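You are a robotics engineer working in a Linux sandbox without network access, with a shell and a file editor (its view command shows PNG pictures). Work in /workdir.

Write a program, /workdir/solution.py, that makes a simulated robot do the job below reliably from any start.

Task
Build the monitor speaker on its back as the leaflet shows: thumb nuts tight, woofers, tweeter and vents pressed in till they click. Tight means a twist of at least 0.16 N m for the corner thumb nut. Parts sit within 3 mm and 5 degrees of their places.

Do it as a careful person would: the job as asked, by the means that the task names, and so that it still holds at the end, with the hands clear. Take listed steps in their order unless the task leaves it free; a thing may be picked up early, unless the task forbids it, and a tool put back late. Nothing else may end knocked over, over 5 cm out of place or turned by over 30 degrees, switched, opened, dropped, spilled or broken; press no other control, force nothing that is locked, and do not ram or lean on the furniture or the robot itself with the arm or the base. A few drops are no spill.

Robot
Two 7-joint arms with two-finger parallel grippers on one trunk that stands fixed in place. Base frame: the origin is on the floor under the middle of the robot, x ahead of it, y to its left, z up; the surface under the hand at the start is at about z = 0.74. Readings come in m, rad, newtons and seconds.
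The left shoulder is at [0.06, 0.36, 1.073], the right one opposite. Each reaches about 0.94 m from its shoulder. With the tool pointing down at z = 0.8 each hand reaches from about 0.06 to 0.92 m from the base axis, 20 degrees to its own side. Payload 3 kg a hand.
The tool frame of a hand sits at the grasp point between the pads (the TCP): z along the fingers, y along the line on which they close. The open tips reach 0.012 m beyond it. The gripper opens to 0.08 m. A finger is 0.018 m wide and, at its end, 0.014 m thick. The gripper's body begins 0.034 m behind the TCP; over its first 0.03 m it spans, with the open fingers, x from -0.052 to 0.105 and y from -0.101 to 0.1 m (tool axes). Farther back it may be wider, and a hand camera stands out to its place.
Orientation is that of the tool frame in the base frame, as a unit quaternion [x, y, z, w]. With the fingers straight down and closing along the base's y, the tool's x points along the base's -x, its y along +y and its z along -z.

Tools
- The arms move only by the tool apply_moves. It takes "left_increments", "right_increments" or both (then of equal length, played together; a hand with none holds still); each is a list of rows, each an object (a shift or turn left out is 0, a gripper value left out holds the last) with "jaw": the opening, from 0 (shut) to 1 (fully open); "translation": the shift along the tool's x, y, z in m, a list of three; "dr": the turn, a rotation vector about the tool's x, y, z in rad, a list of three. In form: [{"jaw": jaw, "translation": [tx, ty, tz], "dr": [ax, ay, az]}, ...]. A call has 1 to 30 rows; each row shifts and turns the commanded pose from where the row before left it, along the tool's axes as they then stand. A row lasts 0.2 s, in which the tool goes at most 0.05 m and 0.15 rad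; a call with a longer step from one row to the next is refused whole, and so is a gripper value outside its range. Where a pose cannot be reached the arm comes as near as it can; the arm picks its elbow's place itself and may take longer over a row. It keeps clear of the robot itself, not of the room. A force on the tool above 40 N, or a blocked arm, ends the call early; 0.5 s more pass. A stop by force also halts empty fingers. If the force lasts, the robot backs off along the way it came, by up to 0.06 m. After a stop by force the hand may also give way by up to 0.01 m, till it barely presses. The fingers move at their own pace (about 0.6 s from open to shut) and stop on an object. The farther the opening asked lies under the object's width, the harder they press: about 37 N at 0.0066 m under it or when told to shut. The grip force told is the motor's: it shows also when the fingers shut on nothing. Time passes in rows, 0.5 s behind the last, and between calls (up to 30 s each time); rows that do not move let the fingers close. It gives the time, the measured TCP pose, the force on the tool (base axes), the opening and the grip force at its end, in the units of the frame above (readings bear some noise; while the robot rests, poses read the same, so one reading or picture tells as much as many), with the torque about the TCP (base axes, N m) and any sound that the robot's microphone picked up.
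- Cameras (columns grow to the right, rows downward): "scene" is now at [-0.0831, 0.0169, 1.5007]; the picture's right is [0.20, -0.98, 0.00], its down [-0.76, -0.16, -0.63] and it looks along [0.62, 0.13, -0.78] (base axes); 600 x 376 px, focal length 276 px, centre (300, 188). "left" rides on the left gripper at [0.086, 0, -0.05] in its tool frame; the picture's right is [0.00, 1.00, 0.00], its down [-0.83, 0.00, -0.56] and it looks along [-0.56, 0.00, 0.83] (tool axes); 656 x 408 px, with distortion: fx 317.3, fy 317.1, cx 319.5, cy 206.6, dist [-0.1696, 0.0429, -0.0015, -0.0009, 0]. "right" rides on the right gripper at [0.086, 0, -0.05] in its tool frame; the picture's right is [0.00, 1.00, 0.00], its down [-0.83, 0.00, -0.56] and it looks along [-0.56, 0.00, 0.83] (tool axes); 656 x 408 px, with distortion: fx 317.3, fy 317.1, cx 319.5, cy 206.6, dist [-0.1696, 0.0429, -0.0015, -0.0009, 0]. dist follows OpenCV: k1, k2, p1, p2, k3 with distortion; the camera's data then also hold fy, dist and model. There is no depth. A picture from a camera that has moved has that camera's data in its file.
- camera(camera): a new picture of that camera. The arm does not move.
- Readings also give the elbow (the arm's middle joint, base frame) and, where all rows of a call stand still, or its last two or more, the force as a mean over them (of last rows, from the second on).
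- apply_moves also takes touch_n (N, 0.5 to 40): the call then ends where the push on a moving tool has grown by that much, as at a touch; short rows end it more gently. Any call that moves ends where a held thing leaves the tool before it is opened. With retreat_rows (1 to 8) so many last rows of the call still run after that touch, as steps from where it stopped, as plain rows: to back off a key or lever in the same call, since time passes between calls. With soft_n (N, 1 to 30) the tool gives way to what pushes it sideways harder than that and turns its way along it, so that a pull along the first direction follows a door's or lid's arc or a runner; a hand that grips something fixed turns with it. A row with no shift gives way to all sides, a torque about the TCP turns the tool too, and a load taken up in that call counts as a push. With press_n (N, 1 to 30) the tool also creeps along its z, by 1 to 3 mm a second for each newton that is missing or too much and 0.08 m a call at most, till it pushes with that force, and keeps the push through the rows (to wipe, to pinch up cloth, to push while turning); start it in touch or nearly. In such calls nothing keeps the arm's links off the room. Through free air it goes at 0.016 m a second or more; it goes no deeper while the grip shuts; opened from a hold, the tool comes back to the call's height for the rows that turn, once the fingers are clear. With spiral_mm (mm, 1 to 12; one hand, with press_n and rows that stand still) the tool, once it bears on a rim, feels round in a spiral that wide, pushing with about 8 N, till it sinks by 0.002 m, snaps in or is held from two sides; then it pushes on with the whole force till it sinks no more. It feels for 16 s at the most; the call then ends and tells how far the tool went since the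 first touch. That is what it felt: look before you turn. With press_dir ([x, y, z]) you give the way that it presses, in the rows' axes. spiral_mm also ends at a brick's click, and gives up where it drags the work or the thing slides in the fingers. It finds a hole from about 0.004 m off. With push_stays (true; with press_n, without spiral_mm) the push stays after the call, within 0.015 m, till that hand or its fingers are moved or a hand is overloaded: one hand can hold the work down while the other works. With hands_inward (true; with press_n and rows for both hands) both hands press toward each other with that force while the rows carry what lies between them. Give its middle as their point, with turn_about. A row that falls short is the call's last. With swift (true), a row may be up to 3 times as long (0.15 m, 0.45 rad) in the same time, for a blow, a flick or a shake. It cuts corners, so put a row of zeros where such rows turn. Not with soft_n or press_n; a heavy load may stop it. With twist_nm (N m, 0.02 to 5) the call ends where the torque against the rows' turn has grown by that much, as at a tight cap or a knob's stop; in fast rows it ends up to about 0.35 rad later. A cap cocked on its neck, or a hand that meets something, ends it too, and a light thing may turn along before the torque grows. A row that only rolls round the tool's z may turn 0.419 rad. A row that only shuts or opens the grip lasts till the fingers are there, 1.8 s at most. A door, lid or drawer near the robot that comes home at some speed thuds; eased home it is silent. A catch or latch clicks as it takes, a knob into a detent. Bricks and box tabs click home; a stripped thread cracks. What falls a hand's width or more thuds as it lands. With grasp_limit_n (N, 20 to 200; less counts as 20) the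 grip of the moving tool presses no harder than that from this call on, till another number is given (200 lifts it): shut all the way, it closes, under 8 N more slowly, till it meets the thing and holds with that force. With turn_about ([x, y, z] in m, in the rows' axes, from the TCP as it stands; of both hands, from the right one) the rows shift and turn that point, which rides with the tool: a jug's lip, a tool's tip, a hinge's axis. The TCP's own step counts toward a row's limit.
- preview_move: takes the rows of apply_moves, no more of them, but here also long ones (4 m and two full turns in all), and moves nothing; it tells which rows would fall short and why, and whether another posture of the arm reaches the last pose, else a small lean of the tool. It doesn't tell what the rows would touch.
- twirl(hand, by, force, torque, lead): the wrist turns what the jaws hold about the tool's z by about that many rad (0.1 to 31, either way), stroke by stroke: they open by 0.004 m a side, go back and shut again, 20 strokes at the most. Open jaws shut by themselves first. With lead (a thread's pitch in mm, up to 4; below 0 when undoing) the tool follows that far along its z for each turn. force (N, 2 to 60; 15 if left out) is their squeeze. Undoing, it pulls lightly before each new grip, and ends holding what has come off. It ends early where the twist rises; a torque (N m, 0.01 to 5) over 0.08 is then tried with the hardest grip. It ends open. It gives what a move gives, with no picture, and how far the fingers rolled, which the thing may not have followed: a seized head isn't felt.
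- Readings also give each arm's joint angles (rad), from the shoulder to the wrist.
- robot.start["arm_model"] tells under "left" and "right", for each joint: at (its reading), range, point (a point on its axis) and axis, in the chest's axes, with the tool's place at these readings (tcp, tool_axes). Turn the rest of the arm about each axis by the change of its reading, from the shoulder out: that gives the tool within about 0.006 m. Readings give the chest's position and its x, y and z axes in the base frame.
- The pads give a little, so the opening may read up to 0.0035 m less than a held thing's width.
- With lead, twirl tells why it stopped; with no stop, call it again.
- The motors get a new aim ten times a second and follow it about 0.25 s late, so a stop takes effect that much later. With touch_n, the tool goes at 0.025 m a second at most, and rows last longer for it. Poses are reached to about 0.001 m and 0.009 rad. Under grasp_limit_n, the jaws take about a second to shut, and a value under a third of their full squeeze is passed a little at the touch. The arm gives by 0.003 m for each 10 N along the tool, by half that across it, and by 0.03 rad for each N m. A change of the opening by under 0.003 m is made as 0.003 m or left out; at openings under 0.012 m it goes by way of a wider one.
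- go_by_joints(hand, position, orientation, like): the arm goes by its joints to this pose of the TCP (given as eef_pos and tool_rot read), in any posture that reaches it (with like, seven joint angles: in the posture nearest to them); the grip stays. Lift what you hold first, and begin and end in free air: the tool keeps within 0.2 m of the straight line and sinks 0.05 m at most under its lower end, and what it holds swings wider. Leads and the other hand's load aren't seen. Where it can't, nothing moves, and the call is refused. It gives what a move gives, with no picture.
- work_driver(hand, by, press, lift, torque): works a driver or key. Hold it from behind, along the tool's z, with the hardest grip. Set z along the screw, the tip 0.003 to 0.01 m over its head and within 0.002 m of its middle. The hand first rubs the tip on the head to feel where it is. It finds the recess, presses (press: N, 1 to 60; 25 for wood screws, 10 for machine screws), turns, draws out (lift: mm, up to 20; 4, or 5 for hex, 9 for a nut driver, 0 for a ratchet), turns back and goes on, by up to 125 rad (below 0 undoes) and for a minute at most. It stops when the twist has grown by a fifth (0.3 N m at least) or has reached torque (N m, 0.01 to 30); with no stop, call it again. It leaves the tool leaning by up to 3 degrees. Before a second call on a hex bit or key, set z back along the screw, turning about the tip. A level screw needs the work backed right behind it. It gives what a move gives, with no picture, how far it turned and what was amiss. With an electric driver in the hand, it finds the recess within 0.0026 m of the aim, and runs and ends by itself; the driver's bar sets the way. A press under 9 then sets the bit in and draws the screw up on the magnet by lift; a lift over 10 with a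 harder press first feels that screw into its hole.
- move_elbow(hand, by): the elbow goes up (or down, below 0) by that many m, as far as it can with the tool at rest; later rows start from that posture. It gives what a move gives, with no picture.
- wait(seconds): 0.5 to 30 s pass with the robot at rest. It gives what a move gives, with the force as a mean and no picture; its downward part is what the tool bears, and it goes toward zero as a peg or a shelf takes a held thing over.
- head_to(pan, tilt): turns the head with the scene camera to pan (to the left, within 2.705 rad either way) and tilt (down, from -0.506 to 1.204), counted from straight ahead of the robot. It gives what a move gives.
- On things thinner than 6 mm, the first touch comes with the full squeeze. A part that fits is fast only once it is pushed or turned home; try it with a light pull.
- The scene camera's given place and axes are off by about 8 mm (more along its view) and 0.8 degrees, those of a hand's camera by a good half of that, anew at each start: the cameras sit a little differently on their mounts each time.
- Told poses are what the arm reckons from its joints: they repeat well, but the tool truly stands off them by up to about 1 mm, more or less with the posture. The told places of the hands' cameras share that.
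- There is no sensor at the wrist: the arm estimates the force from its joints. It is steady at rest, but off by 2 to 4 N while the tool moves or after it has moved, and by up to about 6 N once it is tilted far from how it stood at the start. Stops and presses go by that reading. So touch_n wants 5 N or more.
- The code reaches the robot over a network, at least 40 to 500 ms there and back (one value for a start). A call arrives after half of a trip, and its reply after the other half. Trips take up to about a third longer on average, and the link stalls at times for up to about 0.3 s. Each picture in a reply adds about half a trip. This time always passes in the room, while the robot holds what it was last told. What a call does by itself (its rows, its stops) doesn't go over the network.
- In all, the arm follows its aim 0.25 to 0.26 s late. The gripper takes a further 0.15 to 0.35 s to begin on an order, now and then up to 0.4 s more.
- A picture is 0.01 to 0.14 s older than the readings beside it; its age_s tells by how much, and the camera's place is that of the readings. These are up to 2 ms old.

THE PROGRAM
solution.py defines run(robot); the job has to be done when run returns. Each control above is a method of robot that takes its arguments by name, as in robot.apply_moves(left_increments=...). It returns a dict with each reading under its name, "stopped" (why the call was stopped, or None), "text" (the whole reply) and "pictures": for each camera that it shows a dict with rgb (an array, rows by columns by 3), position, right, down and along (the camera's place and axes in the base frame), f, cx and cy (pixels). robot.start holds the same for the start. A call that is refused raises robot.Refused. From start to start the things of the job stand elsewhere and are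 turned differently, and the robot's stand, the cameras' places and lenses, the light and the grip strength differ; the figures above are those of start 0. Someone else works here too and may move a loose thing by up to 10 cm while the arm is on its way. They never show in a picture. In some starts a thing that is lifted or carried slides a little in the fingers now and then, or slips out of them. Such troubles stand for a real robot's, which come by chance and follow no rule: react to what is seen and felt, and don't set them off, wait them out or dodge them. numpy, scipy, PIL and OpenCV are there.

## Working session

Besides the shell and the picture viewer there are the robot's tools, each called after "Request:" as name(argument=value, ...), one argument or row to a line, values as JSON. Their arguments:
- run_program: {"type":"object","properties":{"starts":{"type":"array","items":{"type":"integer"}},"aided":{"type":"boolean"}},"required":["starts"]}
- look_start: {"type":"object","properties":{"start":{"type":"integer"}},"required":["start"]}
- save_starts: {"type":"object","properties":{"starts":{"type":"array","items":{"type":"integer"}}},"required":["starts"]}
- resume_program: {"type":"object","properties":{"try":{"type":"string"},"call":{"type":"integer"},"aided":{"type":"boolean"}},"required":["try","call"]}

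Start 0 reads:
t: 0.0
left_eef_pos: [0.5796, 0.3797, 1.0101]
left_tool_rot: [0.0, 1.0, 0.0, 0.0]
left_force: [0.0, 0.0, 0.0]
left_moment: [0.0, 0.0, 0.0]
left_finger_gap: 0.0799
left_finger_force: 0.0
left_joint angles: [-0.037, -0.01, 0.0, 2.248, 0.0, 0.904, -0.037]
left_elbow: [0.1391, 0.363, 1.3901]
right_eef_pos: [0.6488, -0.1943, 0.9927]
right_tool_rot: [0.0, 1.0, 0.0, 0.0]
right_force: [0.0, 0.0, 0.0]
right_moment: [0.0, 0.0, 0.0]
right_finger_gap: 0.0799
right_finger_force: 0.0
right_joint angles: [0.201, 0.269, 0.077, 1.923, -0.026, 0.949, 0.291]
right_elbow: [0.219, -0.3209, 1.356]
chest position: [0.0001, -0.0, 1.073]
chest axes: [[1.0, 0.0004, 0.0], [-0.0004, 1.0, 0.0], [0.0, 0.0, 1.0]]
head pan, tilt: [0.206, 0.89]
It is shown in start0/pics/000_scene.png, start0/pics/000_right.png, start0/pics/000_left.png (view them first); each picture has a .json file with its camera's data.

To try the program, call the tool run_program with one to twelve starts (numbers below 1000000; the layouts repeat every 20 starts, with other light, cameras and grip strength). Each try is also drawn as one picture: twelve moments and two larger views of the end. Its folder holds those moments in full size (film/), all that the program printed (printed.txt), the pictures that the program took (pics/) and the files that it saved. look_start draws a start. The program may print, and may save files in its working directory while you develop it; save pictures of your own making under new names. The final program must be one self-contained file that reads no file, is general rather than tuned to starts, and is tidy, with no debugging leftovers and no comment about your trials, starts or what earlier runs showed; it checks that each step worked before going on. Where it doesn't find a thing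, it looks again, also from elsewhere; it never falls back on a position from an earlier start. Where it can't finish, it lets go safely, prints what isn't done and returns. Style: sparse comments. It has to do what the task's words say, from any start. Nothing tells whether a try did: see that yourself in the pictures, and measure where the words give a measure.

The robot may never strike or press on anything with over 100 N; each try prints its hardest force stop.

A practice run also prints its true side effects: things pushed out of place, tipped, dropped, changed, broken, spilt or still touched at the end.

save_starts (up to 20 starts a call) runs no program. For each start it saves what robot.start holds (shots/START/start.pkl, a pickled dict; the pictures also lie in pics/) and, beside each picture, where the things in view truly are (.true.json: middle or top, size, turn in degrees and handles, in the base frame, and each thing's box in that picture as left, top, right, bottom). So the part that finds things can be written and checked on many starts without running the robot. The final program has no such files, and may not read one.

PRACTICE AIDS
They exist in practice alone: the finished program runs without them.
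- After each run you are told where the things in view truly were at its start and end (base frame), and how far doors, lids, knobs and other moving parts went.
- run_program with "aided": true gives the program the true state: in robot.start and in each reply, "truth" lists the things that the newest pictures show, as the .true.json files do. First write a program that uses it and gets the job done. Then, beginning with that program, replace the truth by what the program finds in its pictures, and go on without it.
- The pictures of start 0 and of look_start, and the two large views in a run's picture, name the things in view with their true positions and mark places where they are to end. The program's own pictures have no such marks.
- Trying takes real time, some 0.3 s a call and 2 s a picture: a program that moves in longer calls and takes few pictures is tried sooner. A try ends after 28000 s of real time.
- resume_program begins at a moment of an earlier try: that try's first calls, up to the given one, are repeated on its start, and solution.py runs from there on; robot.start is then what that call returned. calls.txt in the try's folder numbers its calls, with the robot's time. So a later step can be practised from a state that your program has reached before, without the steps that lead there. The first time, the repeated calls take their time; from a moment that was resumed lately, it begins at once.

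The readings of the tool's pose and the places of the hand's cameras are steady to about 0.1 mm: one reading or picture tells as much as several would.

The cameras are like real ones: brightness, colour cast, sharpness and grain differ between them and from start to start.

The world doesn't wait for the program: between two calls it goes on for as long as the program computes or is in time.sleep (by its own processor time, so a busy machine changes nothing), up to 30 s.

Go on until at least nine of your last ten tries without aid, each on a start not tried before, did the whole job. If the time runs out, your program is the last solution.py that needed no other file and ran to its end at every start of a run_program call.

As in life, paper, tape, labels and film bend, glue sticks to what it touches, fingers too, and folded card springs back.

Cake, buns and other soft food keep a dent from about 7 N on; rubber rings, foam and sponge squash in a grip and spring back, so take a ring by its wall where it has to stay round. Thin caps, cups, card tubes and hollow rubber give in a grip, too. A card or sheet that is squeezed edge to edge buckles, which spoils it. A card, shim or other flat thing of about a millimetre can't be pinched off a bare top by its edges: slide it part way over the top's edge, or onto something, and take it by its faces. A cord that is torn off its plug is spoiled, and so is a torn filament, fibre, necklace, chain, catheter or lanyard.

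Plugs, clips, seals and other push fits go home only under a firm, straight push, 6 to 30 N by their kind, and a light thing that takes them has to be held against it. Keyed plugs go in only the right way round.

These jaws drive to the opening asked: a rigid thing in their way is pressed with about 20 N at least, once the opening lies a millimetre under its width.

```bash
cd /workdir; ls -laR . | head -50; cat start0/pics/*.json; nproc; free -g; python3 -c "import numpy, scipy, cv2, PIL; print(numpy.__version__, scipy.__version__, cv2.__version__, PIL.__version__)"
```

```text
.:
total 16
drwxr-xr-x  4 agent agent 4096 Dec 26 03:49 .
drwxr-xr-x 22 root  root  4096 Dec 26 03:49 ..
drwxr-xr-x  2 agent agent 4096 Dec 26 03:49 pics
drwxr-xr-x  3 agent agent 4096 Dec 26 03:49 start0

./pics:
total 8
drwxr-xr-x 2 agent agent 4096 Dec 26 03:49 .
drwxr-xr-x 4 agent agent 4096 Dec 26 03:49 ..

./start0:
total 12
drwxr-xr-x 3 agent agent 4096 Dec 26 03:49 .
drwxr-xr-x 4 agent agent 4096 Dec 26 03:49 ..
drwxr-xr-x 2 agent agent 4096 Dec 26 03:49 pics

./start0/pics:
total 960
drwxr-xr-x 2 agent agent   4096 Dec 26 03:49 .
drwxr-xr-x 3 agent agent   4096 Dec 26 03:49 ..
-rw-r--r-- 1 agent agent    274 Jan  1  1970 000_left.json
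-rw-r--r-- 1 agent agent 366087 Jan  1  1970 000_left.png
-rw-r--r-- 1 agent agent    275 Jan  1  1970 000_right.json
-rw-r--r-- 1 agent agent 280418 Jan  1  1970 000_right.png
-rw-r--r-- 1 agent agent    198 Jan  1  1970 000_scene.json
-rw-r--r-- 1 agent agent 310096 Jan  1  1970 000_scene.png
{"position": [0.4934, 0.3798, 1.0604], "right": [-0.0005, 1.0, 0.0003], "down": [0.827, 0.0004, 0.5621], "along": [0.5621, 0.0005, -0.8271], "f": 317.3, "cx": 319.5, "cy": 206.6, "fy": 317.1, "dist": [-0.1696, 0.0429, -0.0015, -0.0009, 0], "model": "radial", "age_s": 0.107}{"position": [0.5627, -0.195, 1.0435], "right": [-0.0005, 1.0, 0.0002], "down": [0.8274, 0.0004, 0.5616], "along": [0.5616, 0.0005, -0.8274], "f": 317.3, "cx": 319.5, "cy": 206.6, "fy": 317.1, "dist": [-0.1696, 0.0429, -0.0015, -0.0009, 0], "model": "radial", "age_s": 0.115}{"position": [-0.0831, 0.0169, 1.5007], "right": [0.2049, -0.9788, 0.0], "down": [-0.7603, -0.1592, -0.6298], "along": [0.6164, 0.129, -0.7768], "f": 275.9, "cx": 300.0, "cy": 188.0, "age_s": 0.118}2
               total        used        free      shared  buff/cache   available
Mem:               3           0           3           0           0           3
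Swap:              0           0           0
2.3.5 1.16.1 4.12.0 12.3.0
```

View /workdir/start0/pics/000_scene.png

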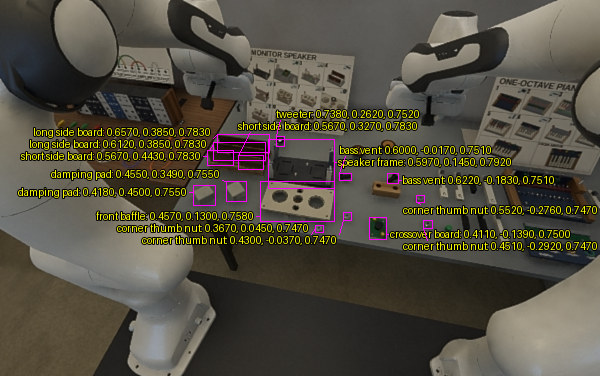

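View /workdir/start0/pics/000_right.png

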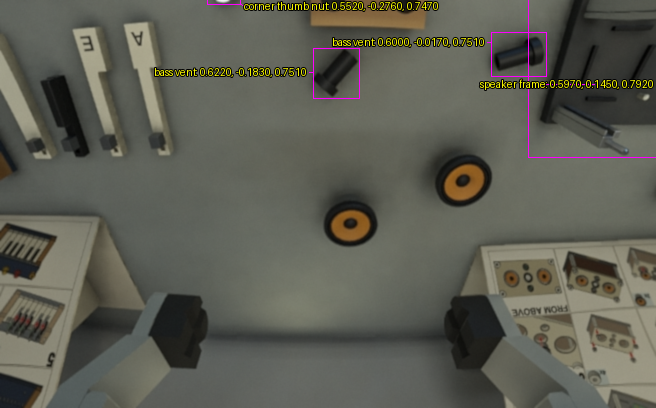

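View /workdir/start0/pics/000_left.png

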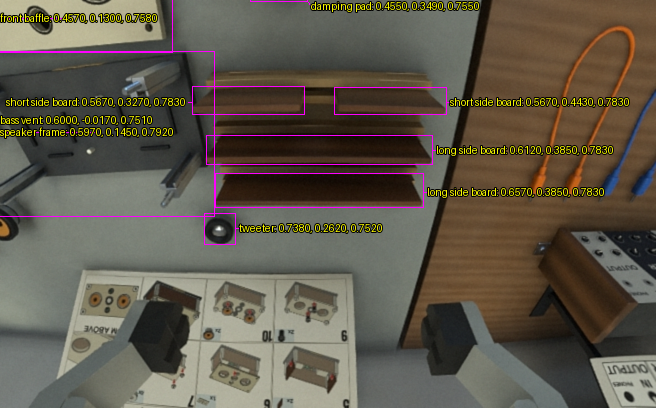

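Request:
save_starts(
  starts=[0,1,2,3,4,5,6,7,8,9,10,11,12,13,14,15,16,17,18,19],
)

```text
shots/0: start.pkl, pics/000_scene.true.json, pics/000_right.true.json, pics/000_left.true.json
shots/1: start.pkl, pics/000_scene.true.json, pics/000_right.true.json, pics/000_left.true.json
shots/2: start.pkl, pics/000_scene.true.json, pics/000_right.true.json, pics/000_left.true.json
shots/3: start.pkl, pics/000_scene.true.json, pics/000_right.true.json, pics/000_left.true.json
shots/4: start.pkl, pics/000_scene.true.json, pics/000_right.true.json, pics/000_left.true.json
shots/5: start.pkl, pics/000_scene.true.json, pics/000_right.true.json, pics/000_left.true.json
shots/6: start.pkl, pics/000_scene.true.json, pics/000_right.true.json, pics/000_left.true.json
shots/7: start.pkl, pics/000_scene.true.json, pics/000_right.true.json, pics/000_left.true.json
shots/8: start.pkl, pics/000_scene.true.json, pics/000_right.true.json, pics/000_left.true.json
shots/9: start.pkl, pics/000_scene.true.json, pics/000_right.true.json, pics/000_left.true.json
shots/10: start.pkl, pics/000_scene.true.json, pics/000_right.true.json, pics/000_left.true.json
shots/11: start.pkl, pics/000_scene.true.json, pics/000_right.true.json, pics/000_left.true.json
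shots/12: start.pkl, pics/000_scene.true.json, pics/000_right.true.json, pics/000_left.true.json
shots/13: start.pkl, pics/000_scene.true.json, pics/000_right.true.json, pics/000_left.true.json
shots/14: start.pkl, pics/000_scene.true.json, pics/000_right.true.json, pics/000_left.true.json
shots/15: start.pkl, pics/000_scene.true.json, pics/000_right.true.json, pics/000_left.true.json
shots/16: start.pkl, pics/000_scene.true.json, pics/000_right.true.json, pics/000_left.true.json
shots/17: start.pkl, pics/000_scene.true.json, pics/000_right.true.json, pics/000_left.true.json
shots/18: start.pkl, pics/000_scene.true.json, pics/000_right.true.json, pics/000_left.true.json
shots/19: start.pkl, pics/000_scene.true.json, pics/000_right.true.json, pics/000_left.true.json
```

Request:
look_start(
  start=1,
)

```text
t: 0.0
left_eef_pos: [0.5108, 0.407, 1.032]
left_tool_rot: [0.0, 1.0, 0.0, 0.0]
left_force: [0.0, 0.0, 0.0]
left_moment: [0.0, 0.0, 0.0]
left_finger_gap: 0.0799
left_finger_force: 0.0
left_joint angles: [-0.155, -0.234, 0.051, 2.436, 0.014, 0.939, -0.115]
left_elbow: [0.0669, 0.3568, 1.399]
right_eef_pos: [0.4823, -0.0546, 1.0193]
right_tool_rot: [0.0, 1.0, 0.0, 0.0]
right_force: [0.0, 0.0, 0.0]
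right_moment: [0.0, 0.0, 0.0]
right_finger_gap: 0.0799
right_finger_force: 0.1
right_joint angles: [0.538, -0.019, 0.089, 2.234, 0.003, 0.927, 0.625]
right_elbow: [0.122, -0.3152, 1.391]
chest position: [-0.0001, 0.0, 1.073]
chest axes: [[1.0, 0.0004, 0.0], [-0.0004, 1.0, 0.0], [0.0, 0.0, 1.0]]
head pan, tilt: [0.093, 0.878]
pictures: runs/002_start1/pics/000_scene.png, runs/002_start1/pics/000_right.png, runs/002_start1/pics/000_left.png
```

```bash
cd /workdir; ls shots/0 shots/0/pics; cat shots/0/pics/000_scene.true.json; echo; cat shots/0/pics/000_right.true.json; python3 -c "
import pickle
d=pickle.load(open('shots/0/start.pkl','rb'))
for k,v in d.items():
    if k=='pictures':
        for c,p in v.items(): print(c,{a:(b if a!='rgb' else b.shape) for a,b in p.items()})
    else: print(k,repr(v))
"
```

```text
shots/0:
pics
start.pkl

shots/0/pics:
000_left.json
000_left.png
000_left.true.json
000_right.json
000_right.png
000_right.true.json
000_scene.json
000_scene.png
000_scene.true.json
{"time_s": 0.0, "things": [{"name": "speaker frame", "centre": [0.597, 0.145, 0.792], "size": [0.23, 0.12, 0.105], "yaw": -88.0, "tilt": 0, "foot_top_z": [0.74, 0.845], "box": [268, 139, 334, 188]}, {"name": "crossover board", "centre": [0.411, -0.139, 0.75], "size": [0.05, 0.072, 0.021], "yaw": -90.0, "tilt": 0, "foot_top_z": [0.74, 0.761], "box": [369, 217, 386, 239]}, {"name": "damping pad", "centre": [0.418, 0.45, 0.755], "size": [0.048, 0.056, 0.03], "yaw": -132.0, "tilt": 0, "foot_top_z": [0.74, 0.77], "box": [193, 185, 215, 205]}, {"name": "damping pad", "centre": [0.455, 0.349, 0.755], "size": [0.048, 0.056, 0.03], "yaw": -44.0, "tilt": 0, "foot_top_z": [0.74, 0.77], "box": [226, 181, 246, 201]}, {"name": "long side board", "centre": [0.612, 0.385, 0.783], "size": [0.196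, 0.006, 0.07], "yaw": -90.0, "tilt": 0, "foot_top_z": [0.748, 0.818], "box": [213, 142, 265, 160]}, {"name": "long side board", "centre": [0.657, 0.385, 0.783], "size": [0.196, 0.006, 0.07], "yaw": -90.0, "tilt": 0, "foot_top_z": [0.748, 0.818], "box": [217, 134, 269, 152]}, {"name": "short side board", "centre": [0.567, 0.443, 0.783], "size": [0.087, 0.006, 0.07], "yaw": -90.0, "tilt": 0, "foot_top_z": [0.748, 0.818], "box": [207, 150, 233, 165]}, {"name": "short side board", "centre": [0.567, 0.327, 0.783], "size": [0.087, 0.006, 0.07], "yaw": -90.0, "tilt": 0, "foot_top_z": [0.748, 0.818], "box": [238, 155, 263, 169]}, {"name": "front baffle", "centre": [0.457, 0.13, 0.758], "size": [0.23, 0.12, 0.009], "yaw": -90.0, "tilt": 0, "foot_top_z": [0.754, 0.763], "box": [260, 181, 334, 221]}, {"name": "corner thumb nut", "centre": [0.552, -0.276, 0.747], "size": [0.022, 0.022, 0.014], "yaw": 38.0, "tilt": 0, "foot_top_z": [0.74, 0.754], "box": [416, 195, 424, 202]}, {"name": "corner thumb nut", "centre": [0.451, -0.292, 0.747], "size": [0.022, 0.022, 0.014], "yaw": 34.0, "tilt": 0, "foot_top_z": [0.74, 0.754], "box": [423, 220, 432, 228]}, {"name": "corner thumb nut", "centre": [0.367, 0.045, 0.747], "size": [0.022, 0.022, 0.014], "yaw": 25.0, "tilt": 0, "foot_top_z": [0.74, 0.754], "box": [315, 225, 323, 232]}, {"name": "corner thumb nut", "centre": [0.43, -0.037, 0.747], "size": [0.022, 0.022, 0.014], "yaw": -29.0, "tilt": 0, "foot_top_z": [0.74, 0.754], "box": [343, 212, 351, 220]}, {"name": "tweeter", "centre": [0.738, 0.262, 0.752], "size": [0.036, 0.036, 0.024], "yaw": 12.0, "tilt": 0, "foot_top_z": [0.74, 0.764], "box": [276, 136, 284, 146]}, {"name": "bass vent", "centre": [0.6, -0.017, 0.751], "size": [0.025, 0.025, 0.038], "yaw": -67.0, "tilt": 82, "foot_top_z":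 [0.736, 0.766], "box": [339, 173, 351, 180]}, {"name": "bass vent", "centre": [0.622, -0.183, 0.751], "size": [0.025, 0.025, 0.038], "yaw": 139.0, "tilt": 82, "foot_top_z": [0.736, 0.766], "box": [387, 173, 398, 183]}]}
{"time_s": 0.0, "things": [{"name": "speaker frame", "centre": [0.597, 0.145, 0.792], "size": [0.23, 0.12, 0.105], "yaw": -88.0, "tilt": 0, "foot_top_z": [0.74, 0.845], "box": [528, -14, 661, 157]}, {"name": "crossover board", "centre": [0.411, -0.139, 0.75], "size": [0.05, 0.072, 0.021], "yaw": -90.0, "tilt": 0, "foot_top_z": [0.74, 0.761]}, {"name": "damping pad", "centre": [0.418, 0.45, 0.755], "size": [0.048, 0.056, 0.03], "yaw": -132.0, "tilt": 0, "foot_top_z": [0.74, 0.77]}, {"name": "damping pad", "centre": [0.455, 0.349, 0.755], "size": [0.048, 0.056, 0.03], "yaw": -44.0, "tilt": 0, "foot_top_z": [0.74, 0.77]}, {"name": "long side board", "centre": [0.612, 0.385, 0.783], "size": [0.196, 0.006, 0.07], "yaw": -90.0, "tilt": 0, "foot_top_z": [0.748, 0.818]}, {"name": "long side board", "centre": [0.657, 0.385, 0.783], "size": [0.196, 0.006, 0.07], "yaw": -90.0, "tilt": 0, "foot_top_z": [0.748, 0.818]}, {"name": "short side board", "centre": [0.567, 0.443, 0.783], "size": [0.087, 0.006, 0.07], "yaw": -90.0, "tilt": 0, "foot_top_z": [0.748, 0.818]}, {"name": "short side board", "centre": [0.567, 0.327, 0.783], "size": [0.087, 0.006, 0.07], "yaw": -90.0, "tilt": 0, "foot_top_z": [0.748, 0.818]}, {"name": "front baffle", "centre": [0.457, 0.13, 0.758], "size": [0.23, 0.12, 0.009], "yaw": -90.0, "tilt": 0, "foot_top_z": [0.754, 0.763]}, {"name": "corner thumb nut", "centre": [0.552, -0.276, 0.747], "size": [0.022, 0.022, 0.014], "yaw": 38.0, "tilt": 0, "foot_top_z": [0.74, 0.754], "box": [207, -25, 240, 4]}, {"name": "corner thumb nut", "centre": [0.451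, -0.292, 0.747], "size": [0.022, 0.022, 0.014], "yaw": 34.0, "tilt": 0, "foot_top_z": [0.74, 0.754]}, {"name": "corner thumb nut", "centre": [0.367, 0.045, 0.747], "size": [0.022, 0.022, 0.014], "yaw": 25.0, "tilt": 0, "foot_top_z": [0.74, 0.754]}, {"name": "corner thumb nut", "centre": [0.43, -0.037, 0.747], "size": [0.022, 0.022, 0.014], "yaw": -29.0, "tilt": 0, "foot_top_z": [0.74, 0.754]}, {"name": "tweeter", "centre": [0.738, 0.262, 0.752], "size": [0.036, 0.036, 0.024], "yaw": 12.0, "tilt": 0, "foot_top_z": [0.74, 0.764]}, {"name": "bass vent", "centre": [0.6, -0.017, 0.751], "size": [0.025, 0.025, 0.038], "yaw": -67.0, "tilt": 82, "foot_top_z": [0.736, 0.766], "box": [491, 32, 546, 76]}, {"name": "bass vent", "centre": [0.622, -0.183, 0.751], "size": [0.025, 0.025, 0.038], "yaw": 139.0, "tilt": 82, "foot_top_z": [0.736, 0.766], "box": [313, 48, 359, 98]}]}stopped None
text 't: 0.0\nleft_eef_pos: [0.5796, 0.3797, 1.0101]\nleft_tool_rot: [0.0, 1.0, 0.0, 0.0]\nleft_force: [0.0, 0.0, 0.0]\nleft_moment: [0.0, 0.0, 0.0]\nleft_finger_gap: 0.0799\nleft_finger_force: 0.0\nleft_joint angles: [-0.037, -0.01, 0.0, 2.248, 0.0, 0.904, -0.037]\nleft_elbow: [0.1391, 0.363, 1.3901]\nright_eef_pos: [0.6488, -0.1943, 0.9927]\nright_tool_rot: [0.0, 1.0, 0.0, 0.0]\nright_force: [0.0, 0.0, 0.0]\nright_moment: [0.0, 0.0, 0.0]\nright_finger_gap: 0.0799\nright_finger_force: 0.0\nright_joint angles: [0.201, 0.269, 0.077, 1.923, -0.026, 0.949, 0.291]\nright_elbow: [0.219, -0.3209, 1.356]\nchest position: [0.0001, -0.0, 1.073]\nchest axes: [[1.0, 0.0004, 0.0], [-0.0004, 1.0, 0.0], [0.0, 0.0, 1.0]]\nhead pan, tilt: [0.206, 0.89]'
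t 0.0
left_eef_pos [0.5796, 0.3797, 1.0101]
left_tool_rot [0.0, 1.0, 0.0, 0.0]
left_force [0.0, 0.0, 0.0]
left_moment [0.0, 0.0, 0.0]
left_finger_gap 0.0799
left_finger_force 0.0
left_joint angles [-0.037, -0.01, 0.0, 2.248, 0.0, 0.904, -0.037]
left_elbow [0.1391, 0.363, 1.3901]
right_eef_pos [0.6488, -0.1943, 0.9927]
right_tool_rot [0.0, 1.0, 0.0, 0.0]
right_force [0.0, 0.0, 0.0]
right_moment [0.0, 0.0, 0.0]
right_finger_gap 0.0799
right_finger_force 0.0
right_joint angles [0.201, 0.269, 0.077, 1.923, -0.026, 0.949, 0.291]
right_elbow [0.219, -0.3209, 1.356]
chest position [0.0001, -0.0, 1.073]
chest axes [[1.0, 0.0004, 0.0], [-0.0004, 1.0, 0.0], [0.0, 0.0, 1.0]]
head pan, tilt [0.206, 0.89]
scene {'position': array([-0.0831,  0.0169,  1.5007]), 'right': array([ 0.2049, -0.9788,  0.    ]), 'down': array([-0.7603, -0.1592, -0.6298]), 'along': array([ 0.6164,  0.129 , -0.7768]), 'f': 275.9, 'cx': 300.0, 'cy': 188.0, 'age_s': 0.118, 'rgb': (376, 600, 3)}
right {'position': array([ 0.5627, -0.195 ,  1.0435]), 'right': array([-5.e-04,  1.e+00,  2.e-04]), 'down': array([8.274e-01, 4.000e-04, 5.616e-01]), 'along': array([ 5.616e-01,  5.000e-04, -8.274e-01]), 'f': 317.3, 'cx': 319.5, 'cy': 206.6, 'fy': 317.1, 'dist': array([-0.1696,  0.0429, -0.0015, -0.0009,  0.    ]), 'model': 'radial', 'age_s': 0.115, 'rgb': (408, 656, 3)}
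left {'position': array([0.4934, 0.3798, 1.0604]), 'right': array([-5.e-04,  1.e+00,  3.e-04]), 'down': array([8.270e-01, 4.000e-04, 5.621e-01]), 'along': array([ 5.621e-01,  5.000e-04, -8.271e-01]), 'f': 317.3, 'cx': 319.5, 'cy': 206.6, 'fy': 317.1, 'dist': array([-0.1696,  0.0429, -0.0015, -0.0009,  0.    ]), 'model': 'radial', 'age_s': 0.107, 'rgb': (408, 656, 3)}
arm_model {'left': {'at': [-0.03735, -0.01012, 0.00017, 2.24798, -0.00017, 0.90338, -0.037], 'range': [[-2.86234, 2.86234], [-1.72788, 1.72788], [-2.86234, 2.86234], [0.10472, 3.03687], [-2.86234, 2.86234], [-0.57596, 3.12414], [-3.64774, 2.07694]], 'point': [[0.06, 0.36, 0.0], [0.06, 0.36, 0.0], [0.0568, 0.3599, 0.316], [0.1392, 0.3629, 0.3168], [0.4917, 0.3761, 0.1441], [0.4917, 0.3761, 0.1441], [0.5797, 0.3793, 0.0371]], 'axis': [[0.0, 0.0, -1.0], [-0.0374, 0.9993, 0.0], [0.0101, 0.0004, -0.9999], [-0.0372, 0.9993, 0.0], [-0.7851, -0.0292, 0.6186], [-0.037, 0.9993, 0.0002], [-0.0005, -0.0002, 1.0]], 'slides': [False, False, False, False, False, False, False], 'tcp': [0.5798, 0.3794, -0.0629], 'tool_axes': [[-1.0, 0.0, -0.0005], [-0.0001, 1.0, 0.0002], [0.0005, 0.0002, -1.0]]}, 'right': {'at': [0.20141, 0.26878, 0.07732, 1.92335, -0.02531, 0.95016, 0.29077], 'range': [[-2.86234, 2.86234], [-1.72788, 1.72788], [-2.86234, 2.86234], [0.10472, 3.03687], [-2.86234, 2.86234], [-0.57596, 3.12414], [-3.64774, 2.07694]], 'point': [[0.06, -0.36, 0.0], [0.06, -0.36, 0.0], [0.1422, -0.3432, 0.3047], [0.2186, -0.3211, 0.2828], [0.5645, -0.2198, 0.1267], [0.5645, -0.2198, 0.1267], [0.6488, -0.1946, 0.0197]], 'axis': [[0.0, 0.0, 1.0], [-0.2, 0.9798, 0.0], [0.2602, 0.0531, 0.9641], [-0.2724, 0.962, 0.0205], [0.7795, 0.2331, -0.5814], [-0.2866, 0.9581, -0.0001], [0.0002, 0.0, -1.0]], 'slides': [False, False, False, False,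 False, False, False], 'tcp': [0.6489, -0.1946, -0.0803], 'tool_axes': [[-1.0, 0.0, -0.0002], [0.0, 1.0, 0.0], [0.0002, 0.0, -1.0]]}}
```

View /workdir/runs/002_start1/pics/000_scene.png

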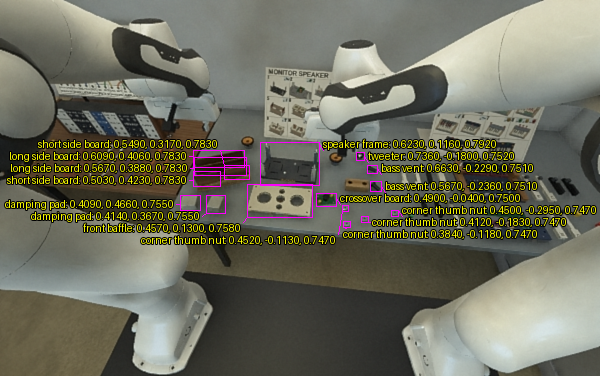

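```bash
cd /workdir; mkdir -p v; cat > mont.py <<'E'
import pickle,cv2,numpy as np
ims=[]
for s in range(20):
    d=pickle.load(open(f'shots/{s}/start.pkl','rb'))
    im=d['pictures']['scene']['rgb'][50:270,150:490]
    im=cv2.resize(im,None,fx=2,fy=2,interpolation=cv2.INTER_CUBIC)
    cv2.putText(im,str(s),(5,25),0,0.9,(255,255,0),2)
    ims.append(im)
    print(s,d['left_eef_pos'],d['right_eef_pos'],d['head pan, tilt'],d['chest position'],d['chest axes'][0])
for k in range(4):
    g=ims[k*6:k*6+6]
    while len(g)<6: g.append(np.zeros_like(ims[0]))
    m=np.vstack([np.hstack(g[i*2:i*2+2]) for i in range(3)])
    cv2.imwrite(f'v/m{k}.png',m[:,:,::-1])
E
python3 mont.py; python3 - <<'E'
import json,collections
D=collections.defaultdict(list)
for s in range(20):
    seen=set()
    for c in ['scene','left','right']:
        for t in json.load(open(f'/workdir/shots/{s}/pics/000_{c}.true.json'))['things']:
            key=(t['name'],tuple(t['centre']))
            if key in seen: continue
            seen.add(key)
            D[t['name']].append((s,t))
import numpy as np
for n,l in D.items():
    c=np.array([t['centre'] for s,t in l]); 
    print(n,len(l),c.min(0),c.max(0),set(tuple(t['size']) for s,t in l),'yaw',min(t['yaw'] for s,t in l),max(t['yaw'] for s,t in l),'tilt',set(t['tilt'] for s,t in l), set(k for s,t in l for k in t))
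E
```

```text
0 [0.5796, 0.3797, 1.0101] [0.6488, -0.1943, 0.9927] [0.206, 0.89] [0.0001, -0.0, 1.073] [1.0, 0.0004, 0.0]
1 [0.5108, 0.407, 1.032] [0.4823, -0.0546, 1.0193] [0.093, 0.878] [-0.0001, 0.0, 1.073] [1.0, 0.0004, 0.0]
2 [0.5109, 0.2149, 0.9849] [0.502, -0.2324, 0.9886] [0.021, 0.934] [0.0002, -0.0, 1.0731] [1.0, 0.0, 0.0]
3 [0.5779, 0.2332, 1.0344] [0.4789, -0.2876, 0.9863] [0.003, 0.894] [-0.0, 0.0001, 1.0731] [1.0, 0.0004, 0.0]
4 [0.4922, 0.237, 1.0036] [0.5722, -0.2296, 1.0907] [0.094, 0.915] [-0.0, -0.0001, 1.0729] [1.0, 0.0004, 0.0]
5 [0.437, 0.2831, 1.0191] [0.4799, -0.0719, 1.0136] [0.133, 0.841] [0.0, 0.0002, 1.0729] [1.0, 0.0004, 0.0]
6 [0.5987, 0.316, 1.0403] [0.6269, -0.2114, 1.0052] [-0.035, 0.88] [0.0001, 0.0, 1.073] [1.0, 0.0004, 0.0]
7 [0.605, 0.1738, 1.0719] [0.5464, -0.4042, 1.0794] [-0.035, 0.85] [-0.0001, -0.0, 1.073] [1.0, 0.0, 0.0]
8 [0.4708, 0.2962, 1.0413] [0.4951, -0.174, 1.0666] [0.044, 0.909] [0.0, 0.0, 1.073] [1.0, 0.0004, 0.0]
9 [0.514, 0.2818, 1.0136] [0.601, -0.1567, 1.0592] [0.112, 0.873] [0.0001, 0.0, 1.073] [1.0, 0.0004, 0.0]
10 [0.5037, 0.3896, 1.0103] [0.479, -0.0771, 1.0026] [0.169, 0.873] [-0.0001, -0.0001, 1.073] [1.0, 0.0004, 0.0]
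11 [0.5751, 0.2719, 1.0687] [0.6313, -0.1774, 1.0493] [-0.052, 0.89] [-0.0002, 0.0, 1.0732] [1.0, 0.0, 0.0]
12 [0.597, 0.2833, 1.0195] [0.5016, -0.2615, 0.9939] [0.024, 0.913] [0.0002, -0.0, 1.0729] [1.0, 0.0, 0.0]
13 [0.5445, 0.3656, 1.0253] [0.5101, -0.1681, 1.0768] [0.131, 0.908] [0.0002, 0.0001, 1.0731] [1.0, 0.0, 0.0]
14 [0.4885, 0.2624, 1.0631] [0.5614, -0.1713, 1.0848] [0.099, 0.904] [-0.0001, -0.0001, 1.0729] [1.0, 0.0004, 0.0]
15 [0.5954, 0.2596, 1.0743] [0.6437, -0.183, 0.9899] [0.065, 0.864] [-0.0001, 0.0002, 1.0731] [1.0, 0.0004, 0.0]
16 [0.5445, 0.1264, 1.0006] [0.4934, -0.3301, 0.996] [-0.052, 0.922] [-0.0001, -0.0002, 1.0731] [1.0, 0.0004, 0.0]
17 [0.5324, 0.3943, 1.0567] [0.5176, -0.149, 0.9969] [0.073, 0.881] [-0.0, 0.0, 1.0731] [1.0, 0.0, 0.0]
18 [0.3843, 0.4028, 1.0929] [0.6698, -0.025, 1.0227] [0.145, 0.902] [0.0001, -0.0, 1.0729] [1.0, 0.0, 0.0]
19 [0.4875, 0.3418, 1.0736] [0.5383, -0.1606, 1.0426] [0.08, 0.857] [-0.0001, -0.0002, 1.0731] [1.0, 0.0004, 0.0]
speaker frame 20 [ 0.499 -0.041  0.792] [0.677 0.191 0.792] {(0.23, 0.12, 0.105)} yaw -166.0 173.0 tilt {0} {'box', 'size', 'yaw', 'centre', 'name', 'foot_top_z', 'tilt'}
crossover board 20 [ 0.314 -0.438  0.75 ] [0.745 0.089 0.75 ] {(0.05, 0.072, 0.021)} yaw -179.0 174.0 tilt {0} {'box', 'size', 'yaw', 'centre', 'name', 'foot_top_z', 'tilt'}
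damping pad 40 [0.342 0.136 0.755] [0.797 0.488 0.755] {(0.048, 0.056, 0.03)} yaw -177.0 179.0 tilt {0} {'box', 'size', 'yaw', 'centre', 'name', 'foot_top_z', 'tilt'}
long side board 40 [0.467 0.221 0.783] [0.766 0.444 0.783] {(0.196, 0.006, 0.07)} yaw -112.0 -66.0 tilt {0} {'box', 'size', 'yaw', 'centre', 'name', 'foot_top_z', 'tilt'}
short side board 40 [0.42  0.159 0.783] [0.679 0.505 0.783] {(0.087, 0.006, 0.07)} yaw -112.0 -66.0 tilt {0} {'box', 'size', 'yaw', 'centre', 'name', 'foot_top_z', 'tilt'}
front baffle 20 [ 0.337 -0.044  0.758] [0.507 0.18  0.758] {(0.23, 0.12, 0.009)} yaw -105.0 -69.0 tilt {0} {'box', 'size', 'yaw', 'centre', 'name', 'foot_top_z', 'tilt'}
corner thumb nut 80 [ 0.295 -0.413  0.747] [0.769 0.045 0.747] {(0.022, 0.022, 0.014)} yaw -174.0 179.0 tilt {0} {'box', 'size', 'yaw', 'centre', 'name', 'foot_top_z', 'tilt'}
tweeter 20 [ 0.348 -0.296  0.752] [0.774 0.262 0.752] {(0.036, 0.036, 0.024)} yaw -177.0 178.0 tilt {0} {'box', 'size', 'yaw', 'centre', 'name', 'foot_top_z', 'tilt'}
bass vent 40 [ 0.302 -0.468  0.751] [0.75  0.128 0.751] {(0.025, 0.025, 0.038)} yaw -175.0 179.0 tilt {82} {'box', 'size', 'yaw', 'centre', 'name', 'foot_top_z', 'tilt'}
```

View /workdir/v/m0.png

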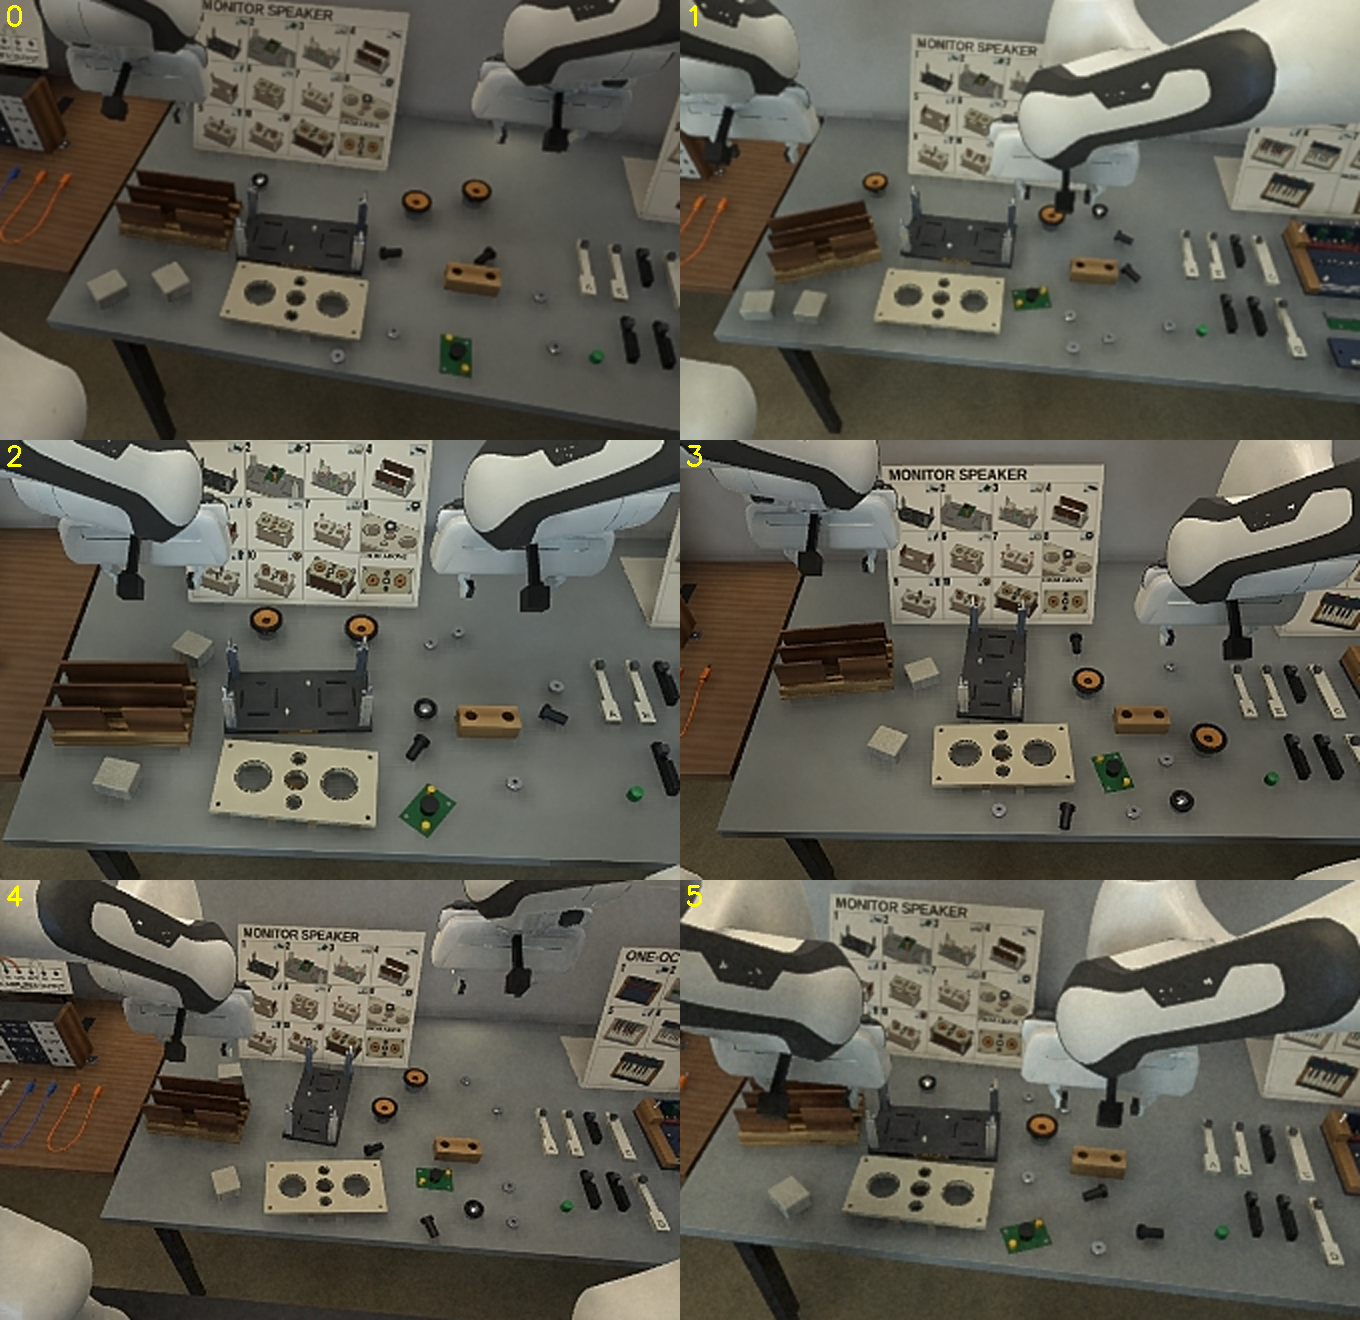

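View /workdir/v/m1.png

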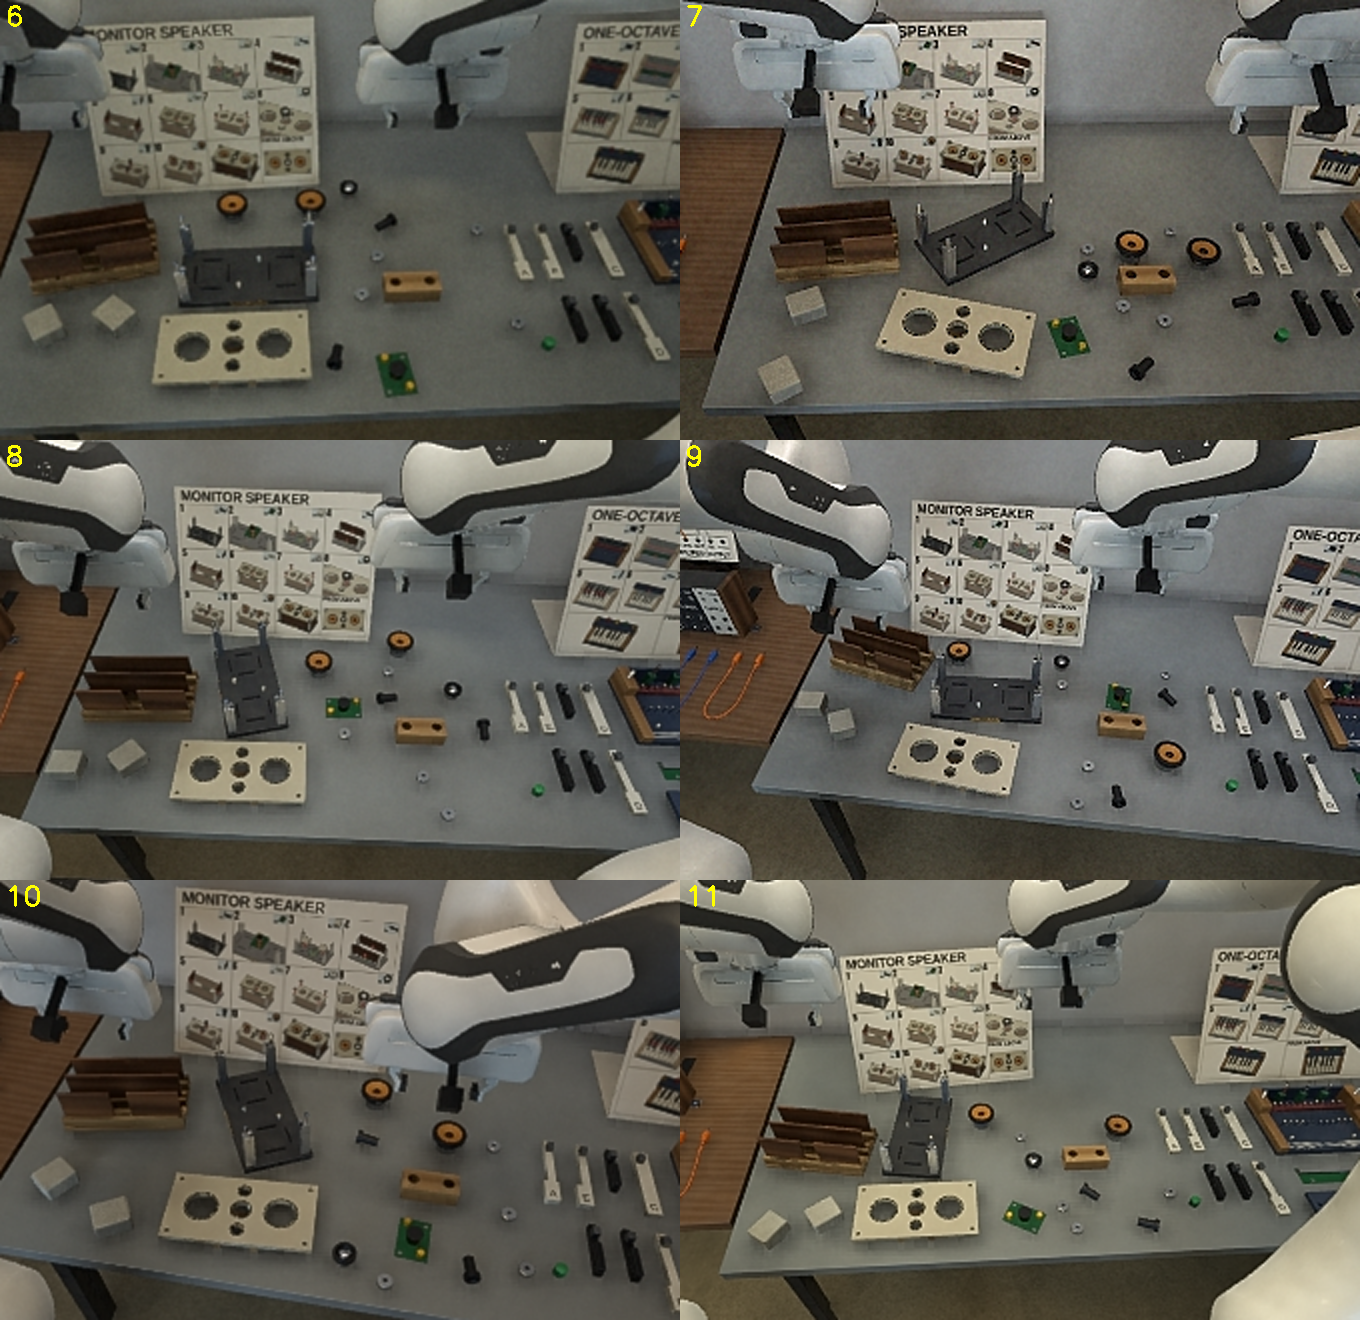

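View /workdir/v/m2.png

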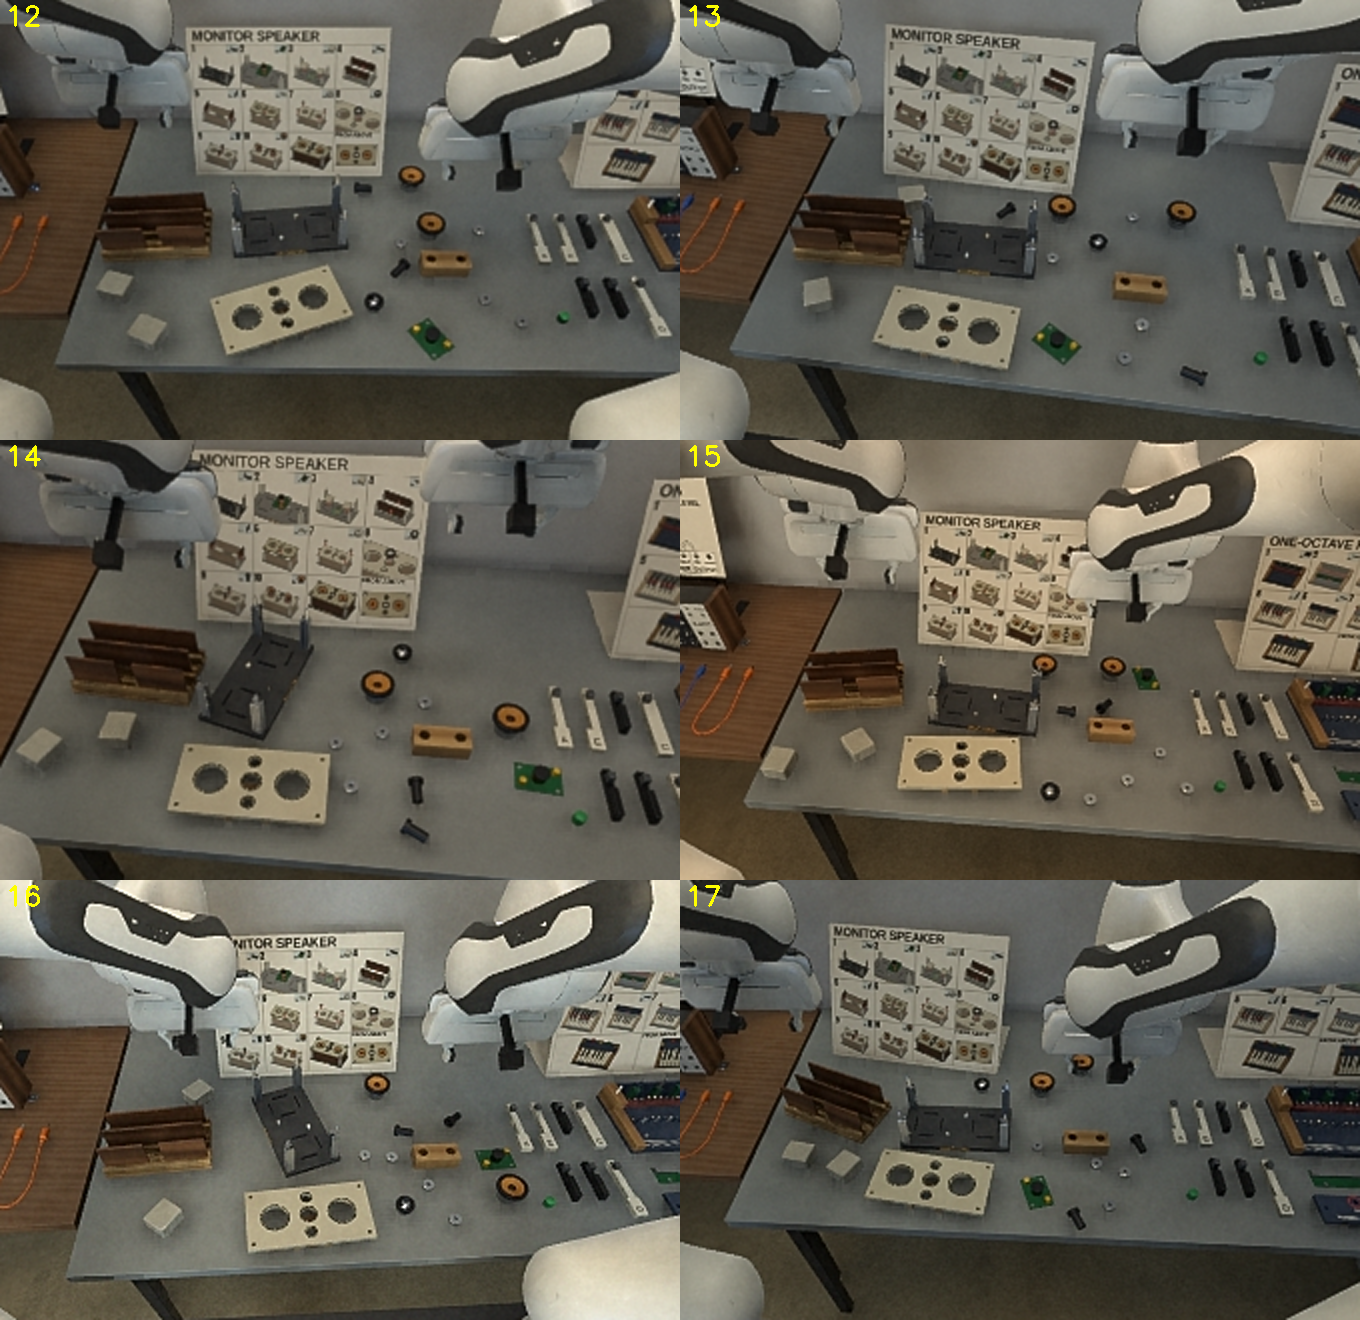

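```bash
cd /workdir; python3 - <<'E'
import json,collections
for s in range(20):
    seen={}
    for c in ['scene','left','right']:
        for t in json.load(open(f'/workdir/shots/{s}/pics/000_{c}.true.json'))['things']:
            key=(t['name'],tuple(t['centre']))
            seen[key]=t
    o=[]
    for k,t in seen.items():
        if t['name'] in('speaker frame','front baffle','long side board'):
            o.append(f"{t['name'][:5]} {t['centre'][:2]} {t['yaw']}")
    print(s,' | '.join(o))
E
```

```text
0 speak [0.597, 0.145] -88.0 | long  [0.612, 0.385] -90.0 | long  [0.657, 0.385] -90.0 | front [0.457, 0.13] -90.0
1 speak [0.623, 0.116] -92.0 | long  [0.567, 0.388] -66.0 | long  [0.609, 0.406] -66.0 | front [0.457, 0.13] -90.0
2 speak [0.499, 0.034] -87.0 | long  [0.467, 0.303] -89.0 | long  [0.512, 0.304] -89.0 | front [0.344, 0.029] -94.0
3 speak [0.634, 0.0] -4.0 | long  [0.638, 0.301] -83.0 | long  [0.683, 0.306] -83.0 | front [0.434, -0.014] -89.0
4 speak [0.628, 0.034] 173.0 | long  [0.565, 0.3] -94.0 | long  [0.61, 0.297] -94.0 | front [0.393, 0.009] -84.0
5 speak [0.653, 0.181] -87.0 | long  [0.653, 0.43] -81.0 | long  [0.697, 0.437] -81.0 | front [0.507, 0.18] -90.0
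6 speak [0.556, 0.059] -90.0 | long  [0.61, 0.325] -80.0 | long  [0.655, 0.333] -80.0 | front [0.407, 0.08] -90.0
7 speak [0.677, -0.041] 121.0 | long  [0.654, 0.221] -84.0 | long  [0.699, 0.225] -84.0 | front [0.462, 0.011] -105.0
8 speak [0.563, 0.127] -166.0 | long  [0.531, 0.339] -88.0 | long  [0.576, 0.341] -88.0 | front [0.359, 0.12] -89.0
9 speak [0.612, 0.069] -87.0 | long  [0.703, 0.321] -105.0 | long  [0.746, 0.309] -105.0 | front [0.442, 0.112] -96.0
10 speak [0.624, 0.191] -153.0 | long  [0.614, 0.435] -79.0 | long  [0.659, 0.444] -79.0 | front [0.411, 0.178] -86.0
11 speak [0.604, 0.088] -7.0 | long  [0.576, 0.295] -100.0 | long  [0.62, 0.287] -100.0 | front [0.4, 0.087] -90.0
12 speak [0.604, 0.042] -84.0 | long  [0.588, 0.306] -86.0 | long  [0.632, 0.309] -86.0 | front [0.404, 0.05] -69.0
13 speak [0.573, 0.096] -89.0 | long  [0.566, 0.34] -87.0 | long  [0.611, 0.343] -87.0 | front [0.383, 0.12] -95.0
14 speak [0.573, 0.15] -16.0 | long  [0.575, 0.363] -94.0 | long  [0.62, 0.361] -94.0 | front [0.357, 0.13] -90.0
15 speak [0.61, 0.052] -94.0 | long  [0.65, 0.347] -80.0 | long  [0.694, 0.354] -80.0 | front [0.456, 0.089] -86.0
16 speak [0.56, -0.026] -162.0 | long  [0.518, 0.254] -86.0 | long  [0.563, 0.257] -86.0 | front [0.337, -0.044] -86.0
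17 speak [0.598, 0.111] -90.0 | long  [0.643, 0.386] -112.0 | long  [0.685, 0.369] -112.0 | front [0.446, 0.147] -97.0
18 speak [0.563, 0.19] -89.0 | long  [0.608, 0.439] -102.0 | long  [0.652, 0.43] -102.0 | front [0.393, 0.166] -74.0
19 speak [0.608, 0.117] -88.0 | long  [0.721, 0.403] -93.0 | long  [0.766, 0.4] -93.0 | front [0.445, 0.143] -88.0
```

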